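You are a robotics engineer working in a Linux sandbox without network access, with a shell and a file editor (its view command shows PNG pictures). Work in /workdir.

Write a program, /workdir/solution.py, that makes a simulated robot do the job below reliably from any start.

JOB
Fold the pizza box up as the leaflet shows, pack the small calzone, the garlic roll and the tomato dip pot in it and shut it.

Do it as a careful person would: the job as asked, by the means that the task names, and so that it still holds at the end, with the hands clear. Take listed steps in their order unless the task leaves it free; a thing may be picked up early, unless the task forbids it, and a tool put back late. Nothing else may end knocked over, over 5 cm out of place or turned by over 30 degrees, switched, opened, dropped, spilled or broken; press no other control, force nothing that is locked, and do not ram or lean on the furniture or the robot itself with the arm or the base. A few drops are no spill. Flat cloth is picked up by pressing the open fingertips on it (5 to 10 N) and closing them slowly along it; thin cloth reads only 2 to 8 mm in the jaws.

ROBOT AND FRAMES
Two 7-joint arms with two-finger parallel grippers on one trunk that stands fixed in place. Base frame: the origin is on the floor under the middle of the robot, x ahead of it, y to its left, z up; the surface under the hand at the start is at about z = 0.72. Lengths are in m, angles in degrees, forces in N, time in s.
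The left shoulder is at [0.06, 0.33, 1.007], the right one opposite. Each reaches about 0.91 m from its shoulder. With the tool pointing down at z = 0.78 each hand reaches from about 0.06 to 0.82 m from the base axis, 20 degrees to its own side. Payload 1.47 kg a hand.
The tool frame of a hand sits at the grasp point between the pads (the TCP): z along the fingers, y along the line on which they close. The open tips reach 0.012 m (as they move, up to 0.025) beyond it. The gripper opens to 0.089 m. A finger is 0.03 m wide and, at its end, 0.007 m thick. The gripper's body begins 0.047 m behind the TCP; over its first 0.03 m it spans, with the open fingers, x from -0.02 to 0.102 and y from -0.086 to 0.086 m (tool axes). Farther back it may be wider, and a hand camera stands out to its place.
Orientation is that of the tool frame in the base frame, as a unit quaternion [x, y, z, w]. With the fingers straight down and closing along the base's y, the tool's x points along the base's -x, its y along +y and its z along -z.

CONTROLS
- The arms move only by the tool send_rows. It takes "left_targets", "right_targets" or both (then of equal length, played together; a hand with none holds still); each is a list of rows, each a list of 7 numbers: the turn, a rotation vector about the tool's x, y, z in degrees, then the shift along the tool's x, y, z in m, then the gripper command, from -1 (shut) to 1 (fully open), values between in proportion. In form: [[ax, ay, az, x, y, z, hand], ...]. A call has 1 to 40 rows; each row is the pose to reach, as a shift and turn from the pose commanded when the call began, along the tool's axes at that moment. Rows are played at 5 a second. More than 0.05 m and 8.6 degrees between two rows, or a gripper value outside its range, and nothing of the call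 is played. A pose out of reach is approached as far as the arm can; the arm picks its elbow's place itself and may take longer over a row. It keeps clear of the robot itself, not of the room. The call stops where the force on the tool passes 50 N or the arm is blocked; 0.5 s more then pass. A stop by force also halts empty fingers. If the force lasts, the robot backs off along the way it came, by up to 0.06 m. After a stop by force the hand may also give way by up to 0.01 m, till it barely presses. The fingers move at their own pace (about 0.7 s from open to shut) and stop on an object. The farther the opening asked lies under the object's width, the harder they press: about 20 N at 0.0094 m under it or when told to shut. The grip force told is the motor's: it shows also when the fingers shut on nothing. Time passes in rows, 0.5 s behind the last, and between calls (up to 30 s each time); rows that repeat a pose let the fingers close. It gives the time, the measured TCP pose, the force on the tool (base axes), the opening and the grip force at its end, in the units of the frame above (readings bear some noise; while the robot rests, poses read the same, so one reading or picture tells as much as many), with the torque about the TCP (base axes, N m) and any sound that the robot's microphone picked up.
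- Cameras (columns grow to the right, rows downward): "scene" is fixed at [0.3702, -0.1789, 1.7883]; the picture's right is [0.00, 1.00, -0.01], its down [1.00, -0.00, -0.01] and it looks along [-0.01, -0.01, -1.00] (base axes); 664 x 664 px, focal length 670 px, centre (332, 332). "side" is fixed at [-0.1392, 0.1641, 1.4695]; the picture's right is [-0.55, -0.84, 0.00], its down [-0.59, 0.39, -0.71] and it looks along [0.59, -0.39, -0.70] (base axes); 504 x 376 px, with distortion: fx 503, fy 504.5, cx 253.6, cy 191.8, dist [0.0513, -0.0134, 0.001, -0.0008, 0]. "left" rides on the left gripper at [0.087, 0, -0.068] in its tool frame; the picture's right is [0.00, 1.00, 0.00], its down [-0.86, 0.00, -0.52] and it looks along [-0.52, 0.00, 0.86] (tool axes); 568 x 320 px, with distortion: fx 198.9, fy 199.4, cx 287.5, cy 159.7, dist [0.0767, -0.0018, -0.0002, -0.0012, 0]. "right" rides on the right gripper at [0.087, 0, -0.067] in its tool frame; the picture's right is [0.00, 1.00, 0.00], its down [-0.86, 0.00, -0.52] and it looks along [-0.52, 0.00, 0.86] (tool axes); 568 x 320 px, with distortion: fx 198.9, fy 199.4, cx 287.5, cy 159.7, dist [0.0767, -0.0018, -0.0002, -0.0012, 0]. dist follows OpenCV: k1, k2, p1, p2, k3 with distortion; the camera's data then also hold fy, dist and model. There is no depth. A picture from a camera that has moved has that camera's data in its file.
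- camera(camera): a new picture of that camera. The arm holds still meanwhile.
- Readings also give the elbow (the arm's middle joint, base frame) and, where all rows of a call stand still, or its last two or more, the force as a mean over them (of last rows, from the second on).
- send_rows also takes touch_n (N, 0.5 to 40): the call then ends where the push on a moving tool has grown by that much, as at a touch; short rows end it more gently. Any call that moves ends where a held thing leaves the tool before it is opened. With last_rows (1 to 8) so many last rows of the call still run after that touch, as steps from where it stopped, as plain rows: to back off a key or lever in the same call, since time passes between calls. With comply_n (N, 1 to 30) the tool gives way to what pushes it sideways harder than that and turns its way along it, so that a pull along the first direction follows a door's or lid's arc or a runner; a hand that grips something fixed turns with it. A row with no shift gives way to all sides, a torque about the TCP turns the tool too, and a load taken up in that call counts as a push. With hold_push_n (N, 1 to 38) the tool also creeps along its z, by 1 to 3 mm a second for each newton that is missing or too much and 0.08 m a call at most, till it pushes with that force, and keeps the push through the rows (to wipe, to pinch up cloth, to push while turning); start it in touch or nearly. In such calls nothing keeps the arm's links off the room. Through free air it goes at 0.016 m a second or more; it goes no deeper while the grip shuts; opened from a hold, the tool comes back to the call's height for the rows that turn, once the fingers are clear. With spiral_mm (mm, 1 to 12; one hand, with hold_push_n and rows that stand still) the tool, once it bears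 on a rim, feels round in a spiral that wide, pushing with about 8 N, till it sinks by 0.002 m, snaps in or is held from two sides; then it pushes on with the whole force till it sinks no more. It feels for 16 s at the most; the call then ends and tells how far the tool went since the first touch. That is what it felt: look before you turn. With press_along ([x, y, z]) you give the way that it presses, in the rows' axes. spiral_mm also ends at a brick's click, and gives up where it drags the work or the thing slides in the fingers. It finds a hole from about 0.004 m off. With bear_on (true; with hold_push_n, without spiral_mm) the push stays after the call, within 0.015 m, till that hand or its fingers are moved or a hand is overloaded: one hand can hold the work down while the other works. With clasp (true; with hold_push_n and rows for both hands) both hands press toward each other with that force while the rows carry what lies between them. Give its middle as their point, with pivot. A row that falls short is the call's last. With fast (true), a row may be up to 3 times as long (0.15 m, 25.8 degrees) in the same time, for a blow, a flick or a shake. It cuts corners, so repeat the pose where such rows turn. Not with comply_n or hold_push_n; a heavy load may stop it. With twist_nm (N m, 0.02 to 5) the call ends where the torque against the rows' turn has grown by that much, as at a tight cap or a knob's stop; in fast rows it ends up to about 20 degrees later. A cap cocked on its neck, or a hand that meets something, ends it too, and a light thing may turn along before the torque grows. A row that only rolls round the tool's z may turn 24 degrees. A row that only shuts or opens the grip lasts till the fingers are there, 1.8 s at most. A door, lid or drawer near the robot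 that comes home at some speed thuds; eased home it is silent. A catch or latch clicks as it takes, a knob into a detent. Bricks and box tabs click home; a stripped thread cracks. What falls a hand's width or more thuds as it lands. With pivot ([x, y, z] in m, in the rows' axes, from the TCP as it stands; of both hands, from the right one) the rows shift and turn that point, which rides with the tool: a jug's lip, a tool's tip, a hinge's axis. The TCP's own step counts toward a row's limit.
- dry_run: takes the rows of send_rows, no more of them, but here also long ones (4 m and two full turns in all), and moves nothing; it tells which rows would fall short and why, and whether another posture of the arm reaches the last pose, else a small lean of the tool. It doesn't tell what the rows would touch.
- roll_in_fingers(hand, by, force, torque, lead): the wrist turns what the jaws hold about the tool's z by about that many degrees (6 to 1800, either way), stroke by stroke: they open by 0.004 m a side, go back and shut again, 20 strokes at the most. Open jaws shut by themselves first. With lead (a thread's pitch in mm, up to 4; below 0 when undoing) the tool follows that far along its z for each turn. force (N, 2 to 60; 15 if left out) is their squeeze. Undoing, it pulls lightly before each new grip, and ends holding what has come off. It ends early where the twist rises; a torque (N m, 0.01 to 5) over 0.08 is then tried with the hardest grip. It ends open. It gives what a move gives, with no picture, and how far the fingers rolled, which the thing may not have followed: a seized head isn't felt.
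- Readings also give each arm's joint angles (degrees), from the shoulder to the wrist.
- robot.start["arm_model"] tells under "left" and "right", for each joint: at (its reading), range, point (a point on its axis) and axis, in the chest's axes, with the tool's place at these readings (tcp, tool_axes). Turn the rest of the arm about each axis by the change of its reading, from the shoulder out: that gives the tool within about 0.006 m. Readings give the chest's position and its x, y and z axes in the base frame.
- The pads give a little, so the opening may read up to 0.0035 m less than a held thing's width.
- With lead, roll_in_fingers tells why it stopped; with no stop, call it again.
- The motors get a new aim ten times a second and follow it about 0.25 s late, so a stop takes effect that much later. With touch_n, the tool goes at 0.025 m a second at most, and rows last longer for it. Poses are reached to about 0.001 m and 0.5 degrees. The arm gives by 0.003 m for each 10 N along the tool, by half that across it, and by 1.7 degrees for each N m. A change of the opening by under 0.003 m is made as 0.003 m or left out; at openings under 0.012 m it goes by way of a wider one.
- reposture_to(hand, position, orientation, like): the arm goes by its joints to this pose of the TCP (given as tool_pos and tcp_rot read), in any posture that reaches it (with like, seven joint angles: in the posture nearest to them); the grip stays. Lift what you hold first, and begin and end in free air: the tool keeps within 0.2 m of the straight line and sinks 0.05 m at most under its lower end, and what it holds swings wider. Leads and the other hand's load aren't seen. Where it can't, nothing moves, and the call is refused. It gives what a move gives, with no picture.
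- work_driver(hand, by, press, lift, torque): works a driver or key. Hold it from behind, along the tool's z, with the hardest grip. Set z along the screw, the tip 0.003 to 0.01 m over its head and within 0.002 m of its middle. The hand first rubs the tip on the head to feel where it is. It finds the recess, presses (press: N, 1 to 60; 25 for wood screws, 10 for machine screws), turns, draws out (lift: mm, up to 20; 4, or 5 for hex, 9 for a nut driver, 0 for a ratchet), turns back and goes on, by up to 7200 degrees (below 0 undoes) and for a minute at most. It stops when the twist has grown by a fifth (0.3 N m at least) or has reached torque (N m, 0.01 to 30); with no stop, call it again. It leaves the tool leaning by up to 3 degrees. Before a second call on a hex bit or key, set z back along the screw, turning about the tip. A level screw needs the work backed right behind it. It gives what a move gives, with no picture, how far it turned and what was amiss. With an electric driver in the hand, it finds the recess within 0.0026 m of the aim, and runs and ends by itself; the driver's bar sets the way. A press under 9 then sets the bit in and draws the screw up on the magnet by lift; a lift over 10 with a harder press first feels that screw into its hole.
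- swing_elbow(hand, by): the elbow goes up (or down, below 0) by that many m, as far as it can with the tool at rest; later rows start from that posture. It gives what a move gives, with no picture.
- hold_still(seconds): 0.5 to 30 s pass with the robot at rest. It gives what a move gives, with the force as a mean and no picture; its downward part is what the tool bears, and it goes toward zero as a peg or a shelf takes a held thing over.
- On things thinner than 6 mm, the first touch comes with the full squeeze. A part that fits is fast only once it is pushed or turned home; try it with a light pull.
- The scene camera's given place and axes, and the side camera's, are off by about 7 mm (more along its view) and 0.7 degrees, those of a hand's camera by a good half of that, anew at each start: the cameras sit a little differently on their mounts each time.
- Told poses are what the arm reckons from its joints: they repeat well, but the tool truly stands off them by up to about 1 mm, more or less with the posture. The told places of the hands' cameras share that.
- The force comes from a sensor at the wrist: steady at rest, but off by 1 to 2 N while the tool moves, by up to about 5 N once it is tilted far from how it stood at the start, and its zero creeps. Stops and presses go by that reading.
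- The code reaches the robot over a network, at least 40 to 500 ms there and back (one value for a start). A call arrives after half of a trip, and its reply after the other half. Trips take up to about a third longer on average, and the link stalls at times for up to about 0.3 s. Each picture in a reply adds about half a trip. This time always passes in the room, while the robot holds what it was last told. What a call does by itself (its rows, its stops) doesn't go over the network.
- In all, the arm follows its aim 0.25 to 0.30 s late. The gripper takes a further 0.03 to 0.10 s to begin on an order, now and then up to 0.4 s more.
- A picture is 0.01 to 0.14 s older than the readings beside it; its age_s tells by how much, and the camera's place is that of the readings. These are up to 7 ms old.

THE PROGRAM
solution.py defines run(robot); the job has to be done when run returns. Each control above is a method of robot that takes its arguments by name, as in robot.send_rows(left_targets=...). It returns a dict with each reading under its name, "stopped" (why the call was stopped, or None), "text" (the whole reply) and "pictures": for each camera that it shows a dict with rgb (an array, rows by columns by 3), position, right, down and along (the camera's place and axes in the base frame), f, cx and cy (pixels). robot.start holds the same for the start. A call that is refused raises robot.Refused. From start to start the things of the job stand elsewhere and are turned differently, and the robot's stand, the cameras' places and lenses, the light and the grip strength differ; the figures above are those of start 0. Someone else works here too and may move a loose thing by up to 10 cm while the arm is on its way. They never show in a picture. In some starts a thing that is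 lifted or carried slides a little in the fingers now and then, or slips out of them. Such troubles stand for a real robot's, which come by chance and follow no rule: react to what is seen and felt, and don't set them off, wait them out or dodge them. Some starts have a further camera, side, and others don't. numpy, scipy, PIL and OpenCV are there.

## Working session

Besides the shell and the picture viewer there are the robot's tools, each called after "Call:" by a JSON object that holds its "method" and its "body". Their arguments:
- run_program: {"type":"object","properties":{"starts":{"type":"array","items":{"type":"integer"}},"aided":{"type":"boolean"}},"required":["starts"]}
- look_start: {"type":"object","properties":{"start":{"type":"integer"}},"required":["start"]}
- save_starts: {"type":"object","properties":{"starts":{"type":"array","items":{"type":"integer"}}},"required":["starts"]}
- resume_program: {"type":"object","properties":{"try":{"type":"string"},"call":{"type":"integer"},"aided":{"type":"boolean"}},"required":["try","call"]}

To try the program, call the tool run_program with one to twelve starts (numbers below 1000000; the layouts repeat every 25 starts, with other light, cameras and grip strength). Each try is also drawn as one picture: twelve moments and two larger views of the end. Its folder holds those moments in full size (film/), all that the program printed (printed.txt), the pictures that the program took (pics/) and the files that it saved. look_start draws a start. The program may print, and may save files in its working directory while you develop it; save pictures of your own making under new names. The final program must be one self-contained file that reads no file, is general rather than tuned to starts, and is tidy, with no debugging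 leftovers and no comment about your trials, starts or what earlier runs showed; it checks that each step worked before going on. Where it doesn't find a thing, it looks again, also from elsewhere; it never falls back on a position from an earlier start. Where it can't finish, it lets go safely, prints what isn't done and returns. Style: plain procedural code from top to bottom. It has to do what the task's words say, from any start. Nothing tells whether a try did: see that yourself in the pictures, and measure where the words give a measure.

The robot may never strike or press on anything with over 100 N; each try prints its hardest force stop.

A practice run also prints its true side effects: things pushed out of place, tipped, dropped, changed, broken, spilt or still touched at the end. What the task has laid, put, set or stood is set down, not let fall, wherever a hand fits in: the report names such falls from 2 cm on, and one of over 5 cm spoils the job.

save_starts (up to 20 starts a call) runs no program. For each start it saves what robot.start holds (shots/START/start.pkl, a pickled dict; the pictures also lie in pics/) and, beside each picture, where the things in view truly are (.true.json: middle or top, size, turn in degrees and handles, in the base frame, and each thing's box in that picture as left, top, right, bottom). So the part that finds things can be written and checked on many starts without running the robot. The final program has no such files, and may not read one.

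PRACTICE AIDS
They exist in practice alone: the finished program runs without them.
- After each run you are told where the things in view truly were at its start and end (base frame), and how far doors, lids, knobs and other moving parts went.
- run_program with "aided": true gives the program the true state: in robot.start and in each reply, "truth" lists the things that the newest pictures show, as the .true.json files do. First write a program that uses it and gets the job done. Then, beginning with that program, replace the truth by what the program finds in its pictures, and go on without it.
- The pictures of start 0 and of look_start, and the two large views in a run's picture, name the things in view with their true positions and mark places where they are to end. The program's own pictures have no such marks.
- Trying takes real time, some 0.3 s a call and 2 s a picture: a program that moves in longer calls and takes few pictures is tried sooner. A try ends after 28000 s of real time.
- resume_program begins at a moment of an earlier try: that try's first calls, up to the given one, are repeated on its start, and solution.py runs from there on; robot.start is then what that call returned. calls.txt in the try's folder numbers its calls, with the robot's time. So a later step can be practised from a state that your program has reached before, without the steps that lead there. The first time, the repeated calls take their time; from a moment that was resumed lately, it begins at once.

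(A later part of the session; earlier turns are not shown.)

View /workdir/runs/084_start9102/film.png

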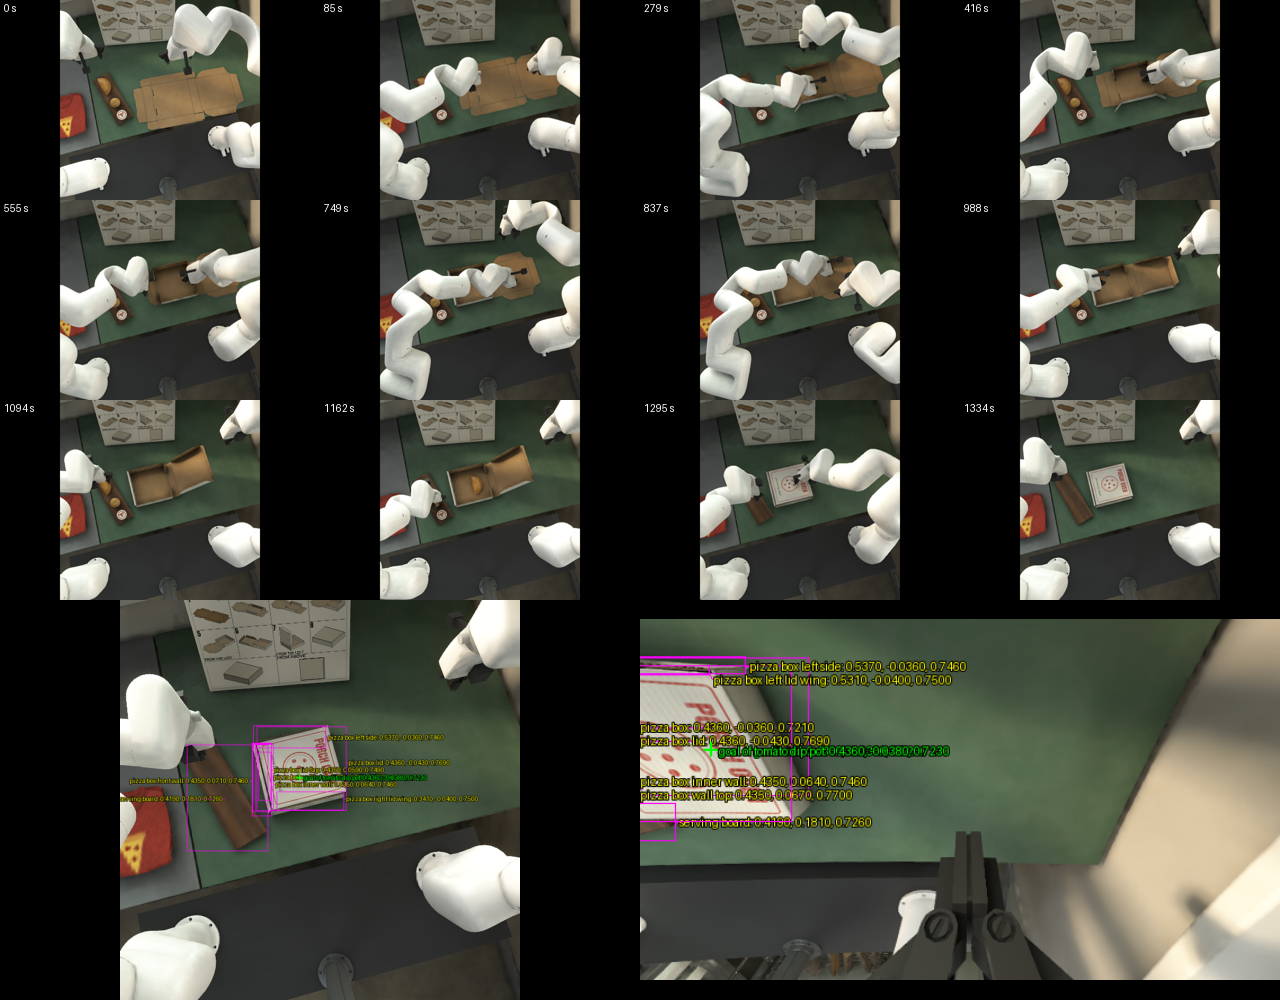

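Call:
{"method": "run_program", "body": {"starts": [9514,9615,9716,9817,9911]}}

```text
start 9514: the program ran to its end; ended at 1143 s after 711 calls; force stops 0; side effects: none; picture: runs/085_start9514/film.png
truly, at the start (base frame, m): pizza box middle [0.354, -0.168, 0.721], turned 171.0 degrees; small calzone middle [0.494, 0.208, 0.748], turned -77.0 degrees; pizza box inside top [0.354, -0.17, 0.723], turned 171.0 degrees; garlic roll middle [0.377, 0.183, 0.748], turned 103.0 degrees; tomato dip pot middle [0.297, 0.165, 0.748], turned -77.0 degrees; serving board middle [0.411, 0.19, 0.726], turned -77.0 degrees; pizza box left side middle [0.478, -0.187, 0.721], turned to 0.0 degrees (shut 90.0, open 0.0); pizza box left back ear middle [0.458, -0.316, 0.721], turned to 0.0 degrees (shut 90.0, open 0.0); pizza box inner wall middle [0.382, 0.015, 0.721], turned to 0.0 degrees (shut 90.0, open 0.0); pizza box back wall middle [0.334, -0.297, 0.721], turned to -0.0 degrees (shut 90.0, open 0.0); pizza box left front ear middle [0.498, -0.056, 0.721], turned to -0.0 degrees (shut 90.0, open 0.0); pizza box front wall middle [0.374, -0.039, 0.721], turned to -0.0 degrees (shut 90.0, open 0.0); folded red t-shirt middle [0.379, 0.442, 0.751], turned -89.0 degrees; pizza box wall top middle [0.378, -0.012, 0.721], turned to 0.0 degrees (shut 90.0, open 0.0); pizza box right side middle [0.23, -0.149, 0.721], turned to 0.0 degrees (shut 90.0, open 0.0); folded red t-shirt middle [0.388, 0.447, 0.73], turned -91.0 degrees
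truly, at the end (base frame, m): pizza box middle [0.438, -0.036, 0.721], turned -180.0 degrees; small calzone middle [0.437, -0.08, 0.739], turned -90.0 degrees; pizza box inside top [0.438, -0.038, 0.723], turned -180.0 degrees; garlic roll middle [0.477, 0.002, 0.739], turned 57.0 degrees; tomato dip pot middle [0.398, 0.0, 0.739], turned -33.0 degrees; pizza box wall top middle [0.437, 0.068, 0.77], turned to 86.5 degrees (shut 90.0, open 0.0); serving board middle [0.411, 0.19, 0.726], turned -77.0 degrees; pizza box left front ear middle [0.51, 0.068, 0.746], turned to 89.6 degrees (shut 90.0, open 0.0); pizza box front wall middle [0.437, 0.071, 0.746], turned to 89.4 degrees (shut 90.0, open 0.0); pizza box inner wall middle [0.437, 0.064, 0.746], turned to 92.7 degrees (shut 90.0, open 0.0); pizza box lid flap middle [0.437, 0.059, 0.749], turned to 86.8 degrees (shut 90.0, open 0.0); pizza box right front ear middle [0.365, 0.067, 0.746], turned to 89.6 degrees (shut 90.0, open 0.0); pizza box lid middle [0.438, -0.043, 0.769], turned to 92.8 degrees (shut 90.0, open 0.0); pizza box left lid wing middle [0.533, -0.039, 0.75], turned to 96.1 degrees (shut 90.0, open 0.0); pizza box left side middle [0.539, -0.035, 0.746], turned to 89.9 degrees (shut 90.0, open 0.0); pizza box right lid wing middle [0.344, -0.04, 0.75], turned to 98.6 degrees (shut 90.0, open 0.0)
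truly, parts that move: pizza box left side turns from 90 (shut) to 0 (open) degrees: 0 at the start, 0 to 158 on the way, 89.9 at the end; pizza box left back ear turns from 90 (shut) to 0 (open) degrees: 0 at the start, -69.4 to 150.1 on the way, 89.4 at the end; pizza box inner wall turns from 90 (shut) to 0 (open) degrees: 0 at the start, 0 to 109.6 on the way, 92.7 at the end; pizza box back wall turns from 90 (shut) to 0 (open) degrees: -0 at the start, -0.2 to 90.5 on the way, 87.4 at the end; pizza box left front ear turns from 90 (shut) to 0 (open) degrees: -0 at the start, -69.5 to 149.4 on the way, 89.6 at the end; pizza box front wall turns from 90 (shut) to 0 (open) degrees: -0 at the start, -0 to 90.6 on the way, 89.4 at the end; pizza box wall top turns from 90 (shut) to 0 (open) degrees: 0 at the start, 0 to 98 on the way, 86.5 at the end; pizza box right side turns from 90 (shut) to 0 (open) degrees: 0 at the start, 0 to 157.7 on the way, 89.9 at the end
The box is folded, packed and shut.

start 9615: the program ran to its end; ended at 1247 s after 810 calls; force stops 0; side effects: none; picture: runs/085_start9615/film.png
truly, at the start (base frame, m): pizza box middle [0.403, -0.017, 0.721], turned -152.0 degrees; small calzone middle [0.475, 0.246, 0.748], turned 95.0 degrees; pizza box inside top [0.404, -0.019, 0.723], turned -152.0 degrees; garlic roll middle [0.594, 0.256, 0.748], turned -85.0 degrees; tomato dip pot middle [0.676, 0.263, 0.748], turned 95.0 degrees; pizza box back wall middle [0.465, -0.132, 0.721], turned to -0.0 degrees (shut 90.0, open 0.0); pizza box left back ear middle [0.576, -0.072, 0.721], turned to 0.0 degrees (shut 90.0, open 0.0); pizza box left side middle [0.514, 0.043, 0.721], turned to 0.0 degrees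 (shut 90.0, open 0.0); pizza box right back ear middle [0.355, -0.191, 0.721], turned to 0.0 degrees (shut 90.0, open 0.0); pizza box right side middle [0.293, -0.077, 0.721], turned to 0.0 degrees (shut 90.0, open 0.0); pizza box lid middle [0.525, -0.243, 0.721], turned to 0.0 degrees (shut 90.0, open 0.0); folded red t-shirt middle [0.429, 0.542, 0.751], turned -89.0 degrees; serving board middle [0.559, 0.253, 0.726], turned 95.0 degrees; pizza box left lid wing middle [0.629, -0.191, 0.721], turned to 0.0 degrees (shut 90.0, open 0.0); pizza box front wall middle [0.341, 0.098, 0.721], turned to -0.0 degrees (shut 90.0, open 0.0); pizza box left front ear middle [0.451, 0.159, 0.721], turned to -0.0 degrees (shut 90.0, open 0.0)
truly, at the end (base frame, m): pizza box middle [0.436, 0.069, 0.721], turned -179.0 degrees; small calzone middle [0.435, 0.026, 0.739], turned 91.0 degrees; pizza box inside top [0.436, 0.067, 0.723], turned -179.0 degrees; garlic roll middle [0.398, 0.108, 0.739], turned -38.0 degrees; tomato dip pot middle [0.475, 0.11, 0.739], turned 52.0 degrees; pizza box wall top middle [0.434, 0.173, 0.77], turned to 87.8 degrees (shut 90.0, open 0.0); pizza box front wall middle [0.434, 0.176, 0.746], turned to 89.4 degrees (shut 90.0, open 0.0); pizza box left front ear middle [0.507, 0.173, 0.746], turned to 89.6 degrees (shut 90.0, open 0.0); pizza box lid flap middle [0.435, 0.164, 0.749], turned to 86.9 degrees (shut 90.0, open 0.0); pizza box inner wall middle [0.435, 0.169, 0.746], turned to 91.3 degrees (shut 90.0, open 0.0); serving board middle [0.566, 0.254, 0.726], turned 96.0 degrees; pizza box right front ear middle [0.362, 0.172, 0.746], turned to 89.6 degrees (shut 90.0, open 0.0); pizza box lid middle [0.436, 0.062, 0.769], turned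 to 92.8 degrees (shut 90.0, open 0.0); pizza box left lid wing middle [0.531, 0.066, 0.75], turned to 94.2 degrees (shut 90.0, open 0.0); pizza box left side middle [0.537, 0.07, 0.746], turned to 89.9 degrees (shut 90.0, open 0.0); pizza box right lid wing middle [0.341, 0.064, 0.75], turned to 97.3 degrees (shut 90.0, open 0.0)
truly, parts that move: pizza box back wall turns from 90 (shut) to 0 (open) degrees: -0 at the start, -0.1 to 90.5 on the way, 87.4 at the end; pizza box left back ear turns from 90 (shut) to 0 (open) degrees: 0 at the start, -67.7 to 151.6 on the way, 89.4 at the end; pizza box left side turns from 90 (shut) to 0 (open) degrees: 0 at the start, 0 to 157.5 on the way, 89.9 at the end; pizza box right back ear turns from 90 (shut) to 0 (open) degrees: 0 at the start, -68.1 to 150.1 on the way, 89.4 at the end; pizza box right side turns from 90 (shut) to 0 (open) degrees: 0 at the start, 0 to 157.6 on the way, 89.9 at the end; pizza box lid turns from 90 (shut) to 0 (open) degrees: 0 at the start, -1.5 to 92.8 on the way, 92.8 at the end; pizza box left lid wing turns from 90 (shut) to 0 (open) degrees: 0 at the start, 0 to 158.7 on the way, 94.2 at the end; pizza box front wall turns from 90 (shut) to 0 (open) degrees: -0 at the start, -0 to 90.6 on the way, 89.4 at the end
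The box is folded, packed and shut.

start 9716: the program ran to its end; ended at 1338 s after 814 calls; force stops 0; side effects: none; picture: runs/085_start9716/film.png
truly, at the start (base frame, m): pizza box middle [0.372, -0.083, 0.721], turned -175.0 degrees; small calzone middle [0.394, 0.198, 0.748], turned 76.0 degrees; pizza box inside top [0.372, -0.085, 0.723], turned -175.0 degrees; garlic roll middle [0.511, 0.168, 0.748], turned -104.0 degrees; tomato dip pot middle [0.59, 0.148, 0.748], turned 76.0 degrees; pizza box left side middle [0.497, -0.072, 0.721], turned to 0.0 degrees (shut 90.0, open 0.0); pizza box left back ear middle [0.508, -0.201, 0.721], turned to 0.0 degrees (shut 90.0, open 0.0); pizza box back wall middle [0.384, -0.213, 0.721], turned to -0.0 degrees (shut 90.0, open 0.0); pizza box left front ear middle [0.485, 0.06, 0.721], turned to -0.0 degrees (shut 90.0, open 0.0); pizza box front wall middle [0.36, 0.047, 0.721], turned to -0.0 degrees (shut 90.0, open 0.0); serving board middle [0.477, 0.177, 0.726], turned 76.0 degrees; pizza box right side middle [0.247, -0.094, 0.721], turned to 0.0 degrees (shut 90.0, open 0.0); pizza box wall top middle [0.358, 0.075, 0.721], turned to 0.0 degrees (shut 90.0, open 0.0); pizza box right back ear middle [0.259, -0.224, 0.721], turned to 0.0 degrees (shut 90.0, open 0.0); pizza box inner wall middle [0.355, 0.101, 0.721], turned to 0.0 degrees (shut 90.0, open 0.0); pizza box left lid wing middle [0.511, -0.331, 0.721], turned to 0.0 degrees (shut 90.0, open 0.0)
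truly, at the end (base frame, m): pizza box middle [0.437, -0.034, 0.721], turned -180.0 degrees; small calzone middle [0.435, -0.078, 0.739], turned 88.0 degrees; pizza box inside top [0.437, -0.036, 0.723], turned -180.0 degrees; garlic roll middle [0.4, 0.006, 0.739], turned -59.0 degrees; tomato dip pot middle [0.478, 0.003, 0.739], turned 31.0 degrees; pizza box wall top middle [0.437, 0.069, 0.77], turned to 87.6 degrees (shut 90.0, open 0.0); serving board middle [0.477, 0.177, 0.726], turned 76.0 degrees; pizza box front wall middle [0.437, 0.073, 0.746], turned to 89.4 degrees (shut 90.0, open 0.0); pizza box left front ear middle [0.51, 0.069, 0.746], turned to 89.6 degrees (shut 90.0, open 0.0); pizza box lid flap middle [0.437, 0.061, 0.751], turned to 87.3 degrees (shut 90.0, open 0.0); pizza box inner wall middle [0.437, 0.065, 0.746], turned to 91.5 degrees (shut 90.0, open 0.0); pizza box right front ear middle [0.365, 0.069, 0.745], turned to 89.6 degrees (shut 90.0, open 0.0); pizza box lid middle [0.437, -0.041, 0.77], turned to 92.2 degrees (shut 90.0, open 0.0); pizza box left lid wing middle [0.532, -0.038, 0.751], turned to 95.5 degrees (shut 90.0, open 0.0); pizza box left side middle [0.539, -0.034, 0.746], turned to 89.8 degrees (shut 90.0, open 0.0); pizza box right lid wing middle [0.343, -0.038, 0.751], turned to 97.1 degrees (shut 90.0, open 0.0)
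truly, parts that move: pizza box left side turns from 90 (shut) to 0 (open) degrees: 0 at the start, 0 to 157.7 on the way, 89.8 at the end; pizza box left back ear turns from 90 (shut) to 0 (open) degrees: 0 at the start, -68.4 to 150.2 on the way, 89.4 at the end; pizza box back wall turns from 90 (shut) to 0 (open) degrees: -0 at the start, -0.1 to 90.5 on the way, 87.4 at the end; pizza box left front ear turns from 90 (shut) to 0 (open) degrees: -0 at the start, -68.5 to 150.8 on the way, 89.6 at the end; pizza box front wall turns from 90 (shut) to 0 (open) degrees: -0 at the start, -0 to 90.6 on the way, 89.4 at the end; pizza box right side turns from 90 (shut) to 0 (open) degrees: 0 at the start, 0 to 158.9 on the way, 90.1 at the end; pizza box wall top turns from 90 (shut) to 0 (open) degrees: 0 at the start, 0 to 98.3 on the way, 87.6 at the end; pizza box right back ear turns from 90 (shut) to 0 (open) degrees: 0 at the start, -72.6 to 150.1 on the way, 89.4 at the end
The box is folded, packed and shut.

start 9817: the program ran to its end; ended at 1200 s after 795 calls; force stops 0; side effects: none; picture: runs/085_start9817/film.png
truly, at the start (base frame, m): pizza box middle [0.382, -0.148, 0.721], turned -171.0 degrees; small calzone middle [0.54, 0.126, 0.748], turned -108.0 degrees; pizza box inside top [0.382, -0.15, 0.723], turned -171.0 degrees; garlic roll middle [0.426, 0.164, 0.748], turned 72.0 degrees; tomato dip pot middle [0.349, 0.19, 0.748], turned -108.0 degrees; serving board middle [0.46, 0.153, 0.726], turned -108.0 degrees; pizza box left side middle [0.506, -0.129, 0.721], turned to 0.0 degrees (shut 90.0, open 0.0); pizza box back wall middle [0.401, -0.277, 0.721], turned to -0.0 degrees (shut 90.0, open 0.0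); pizza box left back ear middle [0.525, -0.258, 0.721], turned to 0.0 degrees (shut 90.0, open 0.0); pizza box front wall middle [0.362, -0.019, 0.721], turned to -0.0 degrees (shut 90.0, open 0.0); pizza box left front ear middle [0.486, 0.002, 0.721], turned to -0.0 degrees (shut 90.0, open 0.0); pizza box wall top middle [0.358, 0.009, 0.721], turned to 0.0 degrees (shut 90.0, open 0.0); pizza box inner wall middle [0.354, 0.035, 0.721], turned to 0.0 degrees (shut 90.0, open 0.0); pizza box right side middle [0.257, -0.167, 0.721], turned to 0.0 degrees (shut 90.0, open 0.0); folded red t-shirt middle [0.379, 0.442, 0.751], turned -89.0 degrees; box leaflet middle [0.742, -0.179, 0.853], turned -97.0 degrees
truly, at the end (base frame, m): pizza box middle [0.438, -0.059, 0.721], turned -180.0 degrees; small calzone middle [0.437, -0.104, 0.739], turned -89.0 degrees; pizza box inside top [0.438, -0.061, 0.723], turned -180.0 degrees; garlic roll middle [0.477, -0.021, 0.739], turned 27.0 degrees; tomato dip pot middle [0.399, -0.023, 0.739], turned -64.0 degrees; pizza box wall top middle [0.438, 0.044, 0.77], turned to 86.1 degrees (shut 90.0, open 0.0); serving board middle [0.46, 0.153, 0.726], turned -108.0 degrees; pizza box front wall middle [0.438, 0.047, 0.746], turned to 89.4 degrees (shut 90.0, open 0.0); pizza box left front ear middle [0.51, 0.044, 0.746], turned to 89.6 degrees (shut 90.0, open 0.0); pizza box lid flap middle [0.438, 0.036, 0.751], turned to 87.3 degrees (shut 90.0, open 0.0); pizza box inner wall middle [0.438, 0.04, 0.746], turned to 93.0 degrees (shut 90.0, open 0.0); pizza box right front ear middle [0.365, 0.044, 0.746], turned to 89.6 degrees (shut 90.0, open 0.0); pizza box lid middle [0.438, -0.067, 0.77], turned to 92.2 degrees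 (shut 90.0, open 0.0); pizza box left lid wing middle [0.533, -0.063, 0.751], turned to 95.0 degrees (shut 90.0, open 0.0); pizza box left side middle [0.54, -0.059, 0.746], turned to 89.9 degrees (shut 90.0, open 0.0); pizza box right lid wing middle [0.344, -0.063, 0.751], turned to 98.4 degrees (shut 90.0, open 0.0)
truly, parts that move: pizza box left side turns from 90 (shut) to 0 (open) degrees: 0 at the start, 0 to 158.1 on the way, 89.9 at the end; pizza box back wall turns from 90 (shut) to 0 (open) degrees: -0 at the start, -0.1 to 90.5 on the way, 87.4 at the end; pizza box left back ear turns from 90 (shut) to 0 (open) degrees: 0 at the start, -69.6 to 150.4 on the way, 89.4 at the end; pizza box front wall turns from 90 (shut) to 0 (open) degrees: -0 at the start, -0 to 90.6 on the way, 89.4 at the end; pizza box left front ear turns from 90 (shut) to 0 (open) degrees: -0 at the start, -69.7 to 148.8 on the way, 89.6 at the end; pizza box wall top turns from 90 (shut) to 0 (open) degrees: 0 at the start, 0 to 98.1 on the way, 86.1 at the end; pizza box inner wall turns from 90 (shut) to 0 (open) degrees: 0 at the start, 0 to 109.8 on the way, 93 at the end; pizza box right side turns from 90 (shut) to 0 (open) degrees: 0 at the start, 0 to 157.9 on the way, 89.9 at the end
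The box is folded, packed and shut.

start 9911: the program ran to its end; ended at 1179 s after 717 calls; force stops 0; side effects: none; picture: runs/085_start9911/film.png
truly, at the start (base frame, m): pizza box middle [0.407, -0.069, 0.721], turned -169.0 degrees; small calzone middle [0.385, 0.292, 0.748], turned 78.0 degrees; pizza box inside top [0.407, -0.07, 0.723], turned -169.0 degrees; garlic roll middle [0.502, 0.266, 0.748], turned -102.0 degrees; tomato dip pot middle [0.582, 0.248, 0.748], turned 78.0 degrees; serving board middle [0.468, 0.273, 0.726], turned 78.0 degrees; pizza box left side middle [0.53, -0.044, 0.721], turned to 0.0 degrees (shut 90.0, open 0.0); pizza box front wall middle [0.381, 0.06, 0.721], turned to -0.0 degrees (shut 90.0, open 0.0); pizza box left front ear middle [0.504, 0.086, 0.721], turned to -0.0 degrees (shut 90.0, open 0.0); pizza box back wall middle [0.433, -0.197, 0.721], turned to -0.0 degrees (shut 90.0, open 0.0); pizza box left back ear middle [0.556, -0.172, 0.721], turned to 0.0 degrees (shut 90.0, open 0.0); pizza box wall top middle [0.376, 0.086, 0.721], turned to 0.0 degrees (shut 90.0, open 0.0); pizza box right side middle [0.284, -0.093, 0.721], turned to 0.0 degrees (shut 90.0, open 0.0); pizza box inner wall middle [0.371, 0.113, 0.721], turned to 0.0 degrees (shut 90.0, open 0.0); folded red t-shirt middle [0.379, 0.542, 0.751], turned -89.0 degrees; pizza box right front ear middle [0.258, 0.037, 0.721], turned to -0.0 degrees (shut 90.0, open 0.0)
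truly, at the end (base frame, m): pizza box middle [0.437, 0.062, 0.721], turned -180.0 degrees; small calzone middle [0.437, 0.019, 0.739], turned 90.0 degrees; pizza box inside top [0.437, 0.06, 0.723], turned -180.0 degrees; garlic roll middle [0.398, 0.102, 0.739], turned -56.0 degrees; tomato dip pot middle [0.475, 0.1, 0.739], turned 33.0 degrees; pizza box wall top middle [0.436, 0.166, 0.77], turned to 88.2 degrees (shut 90.0, open 0.0); serving board middle [0.468, 0.273, 0.726], turned 78.0 degrees; pizza box front wall middle [0.436, 0.169, 0.746], turned to 89.4 degrees (shut 90.0, open 0.0); pizza box left front ear middle [0.508, 0.166, 0.746], turned to 89.6 degrees (shut 90.0, open 0.0); pizza box inner wall middle [0.436, 0.162, 0.746], turned to 90.9 degrees (shut 90.0, open 0.0); pizza box lid flap middle [0.436, 0.157, 0.747], turned to 86.3 degrees (shut 90.0, open 0.0); pizza box lid middle [0.437, 0.055, 0.768], turned to 93.4 degrees (shut 90.0, open 0.0); pizza box left lid wing middle [0.532, 0.059, 0.749], turned to 95.7 degrees (shut 90.0, open 0.0); pizza box left side middle [0.538, 0.063, 0.746], turned to 89.9 degrees (shut 90.0, open 0.0); pizza box right lid wing middle [0.342, 0.057, 0.749], turned to 96.8 degrees (shut 90.0, open 0.0); pizza box right side middle [0.335, 0.061, 0.746], turned to 89.9 degrees (shut 90.0, open 0.0)
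truly, parts that move: pizza box left side turns from 90 (shut) to 0 (open) degrees: 0 at the start, 0 to 158.7 on the way, 89.9 at the end; pizza box front wall turns from 90 (shut) to 0 (open) degrees: -0 at the start, -0 to 90.6 on the way, 89.4 at the end; pizza box left front ear turns from 90 (shut) to 0 (open) degrees: -0 at the start, -71.6 to 151.3 on the way, 89.6 at the end; pizza box back wall turns from 90 (shut) to 0 (open) degrees: -0 at the start, -0.2 to 90.5 on the way, 87.4 at the end; pizza box left back ear turns from 90 (shut) to 0 (open) degrees: 0 at the start, -71.6 to 148.8 on the way, 89.4 at the end; pizza box wall top turns from 90 (shut) to 0 (open) degrees: 0 at the start, 0 to 97.9 on the way, 88.2 at the end; pizza box right side turns from 90 (shut) to 0 (open) degrees: 0 at the start, 0 to 157.9 on the way, 89.9 at the end; pizza box inner wall turns from 90 (shut) to 0 (open) degrees: 0 at the start, 0 to 109.1 on the way, 90.9 at the end
The box is folded, packed and shut.
```

```bash
cd /workdir; for r in runs/084_* runs/085_*; do cmp -s solution.py $r/solution.py && echo "$r same $(wc -l < $r/printed.txt) line(s)" || echo "$r DIFFERS"; done
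grep -nE "truth|pickle|open\(|imwrite|^import|^from" solution.py; grep -niE "#.*(start [0-9]|run [0-9]|trial|earlier|debug)" solution.py
python3 - <<'E'
import glob
from PIL import Image, ImageDraw
runs=sorted(glob.glob('runs/084_*')+glob.glob('runs/085_*'))
sheet=Image.new('RGB',(5*380,2*380))
for i,r in enumerate(runs):
    im=Image.open(sorted(glob.glob(r+'/film/11_*'))[-1]).convert('RGB'); im.thumbnail((380,380))
    ImageDraw.Draw(im).text((4,4),r[-4:],fill='yellow'); sheet.paste(im,(i%5*380,i//5*380))
sheet.save('dev/final_ends.png')
E
```

```text
runs/084_start9001 same 1 line(s)
runs/084_start9102 same 2 line(s)
runs/084_start9203 same 1 line(s)
runs/084_start9305 same 1 line(s)
runs/084_start9409 same 1 line(s)
runs/085_start9514 same 1 line(s)
runs/085_start9615 same 1 line(s)
runs/085_start9716 same 1 line(s)
runs/085_start9817 same 1 line(s)
runs/085_start9911 same 1 line(s)
6:import re
8:import cv2
9:import numpy as np
10:from scipy.spatial.transform import Rotation as Rot
```

View /workdir/dev/final_ends.png

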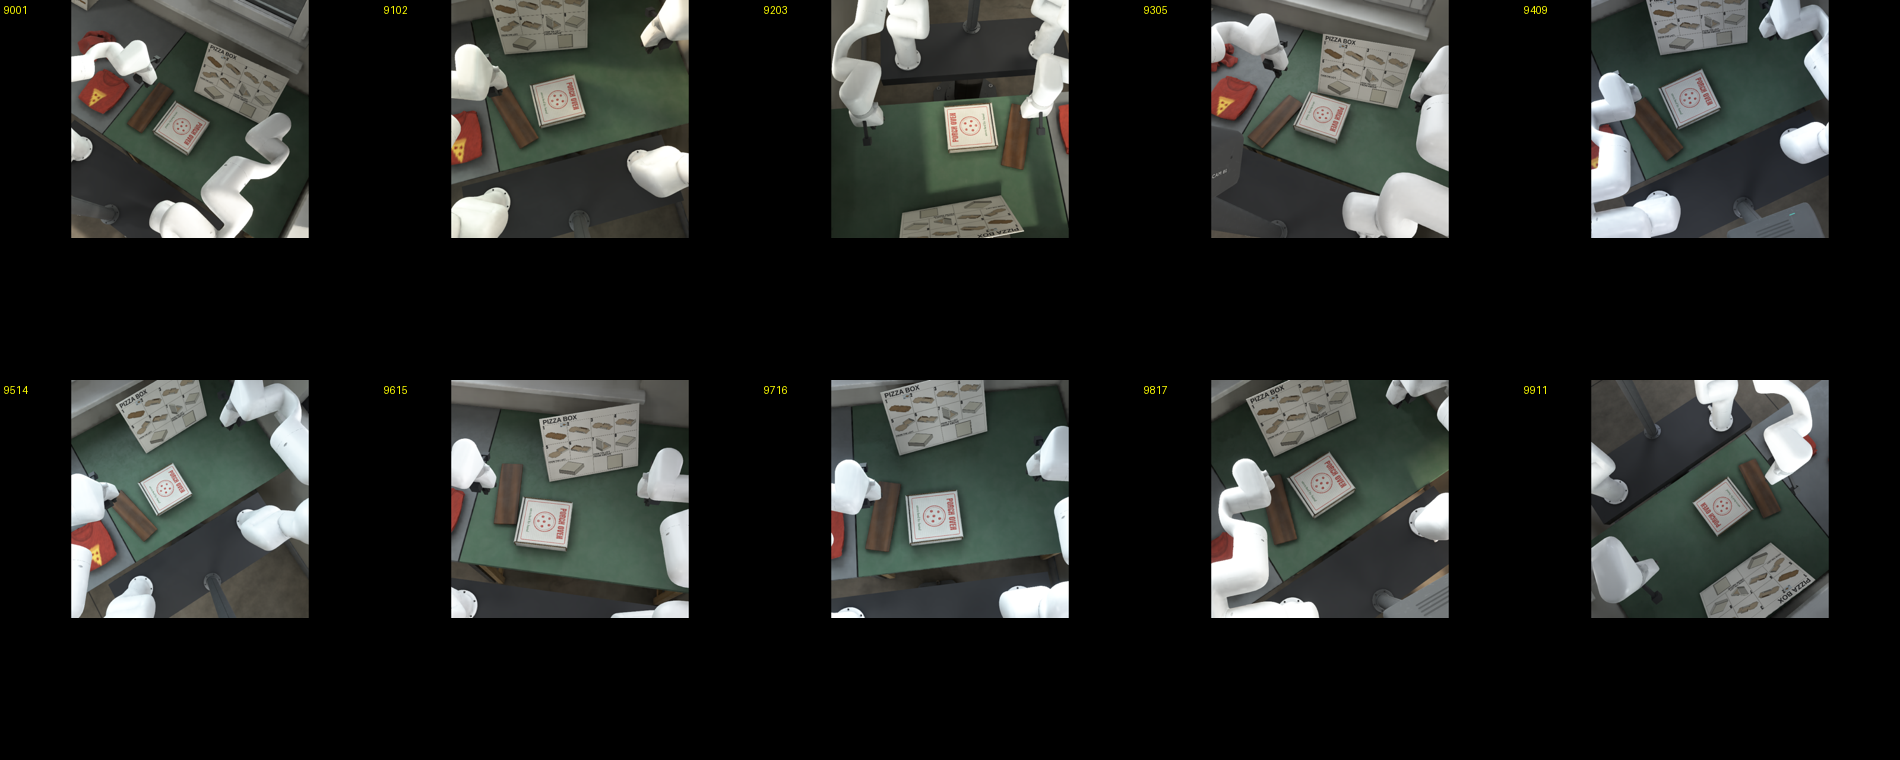

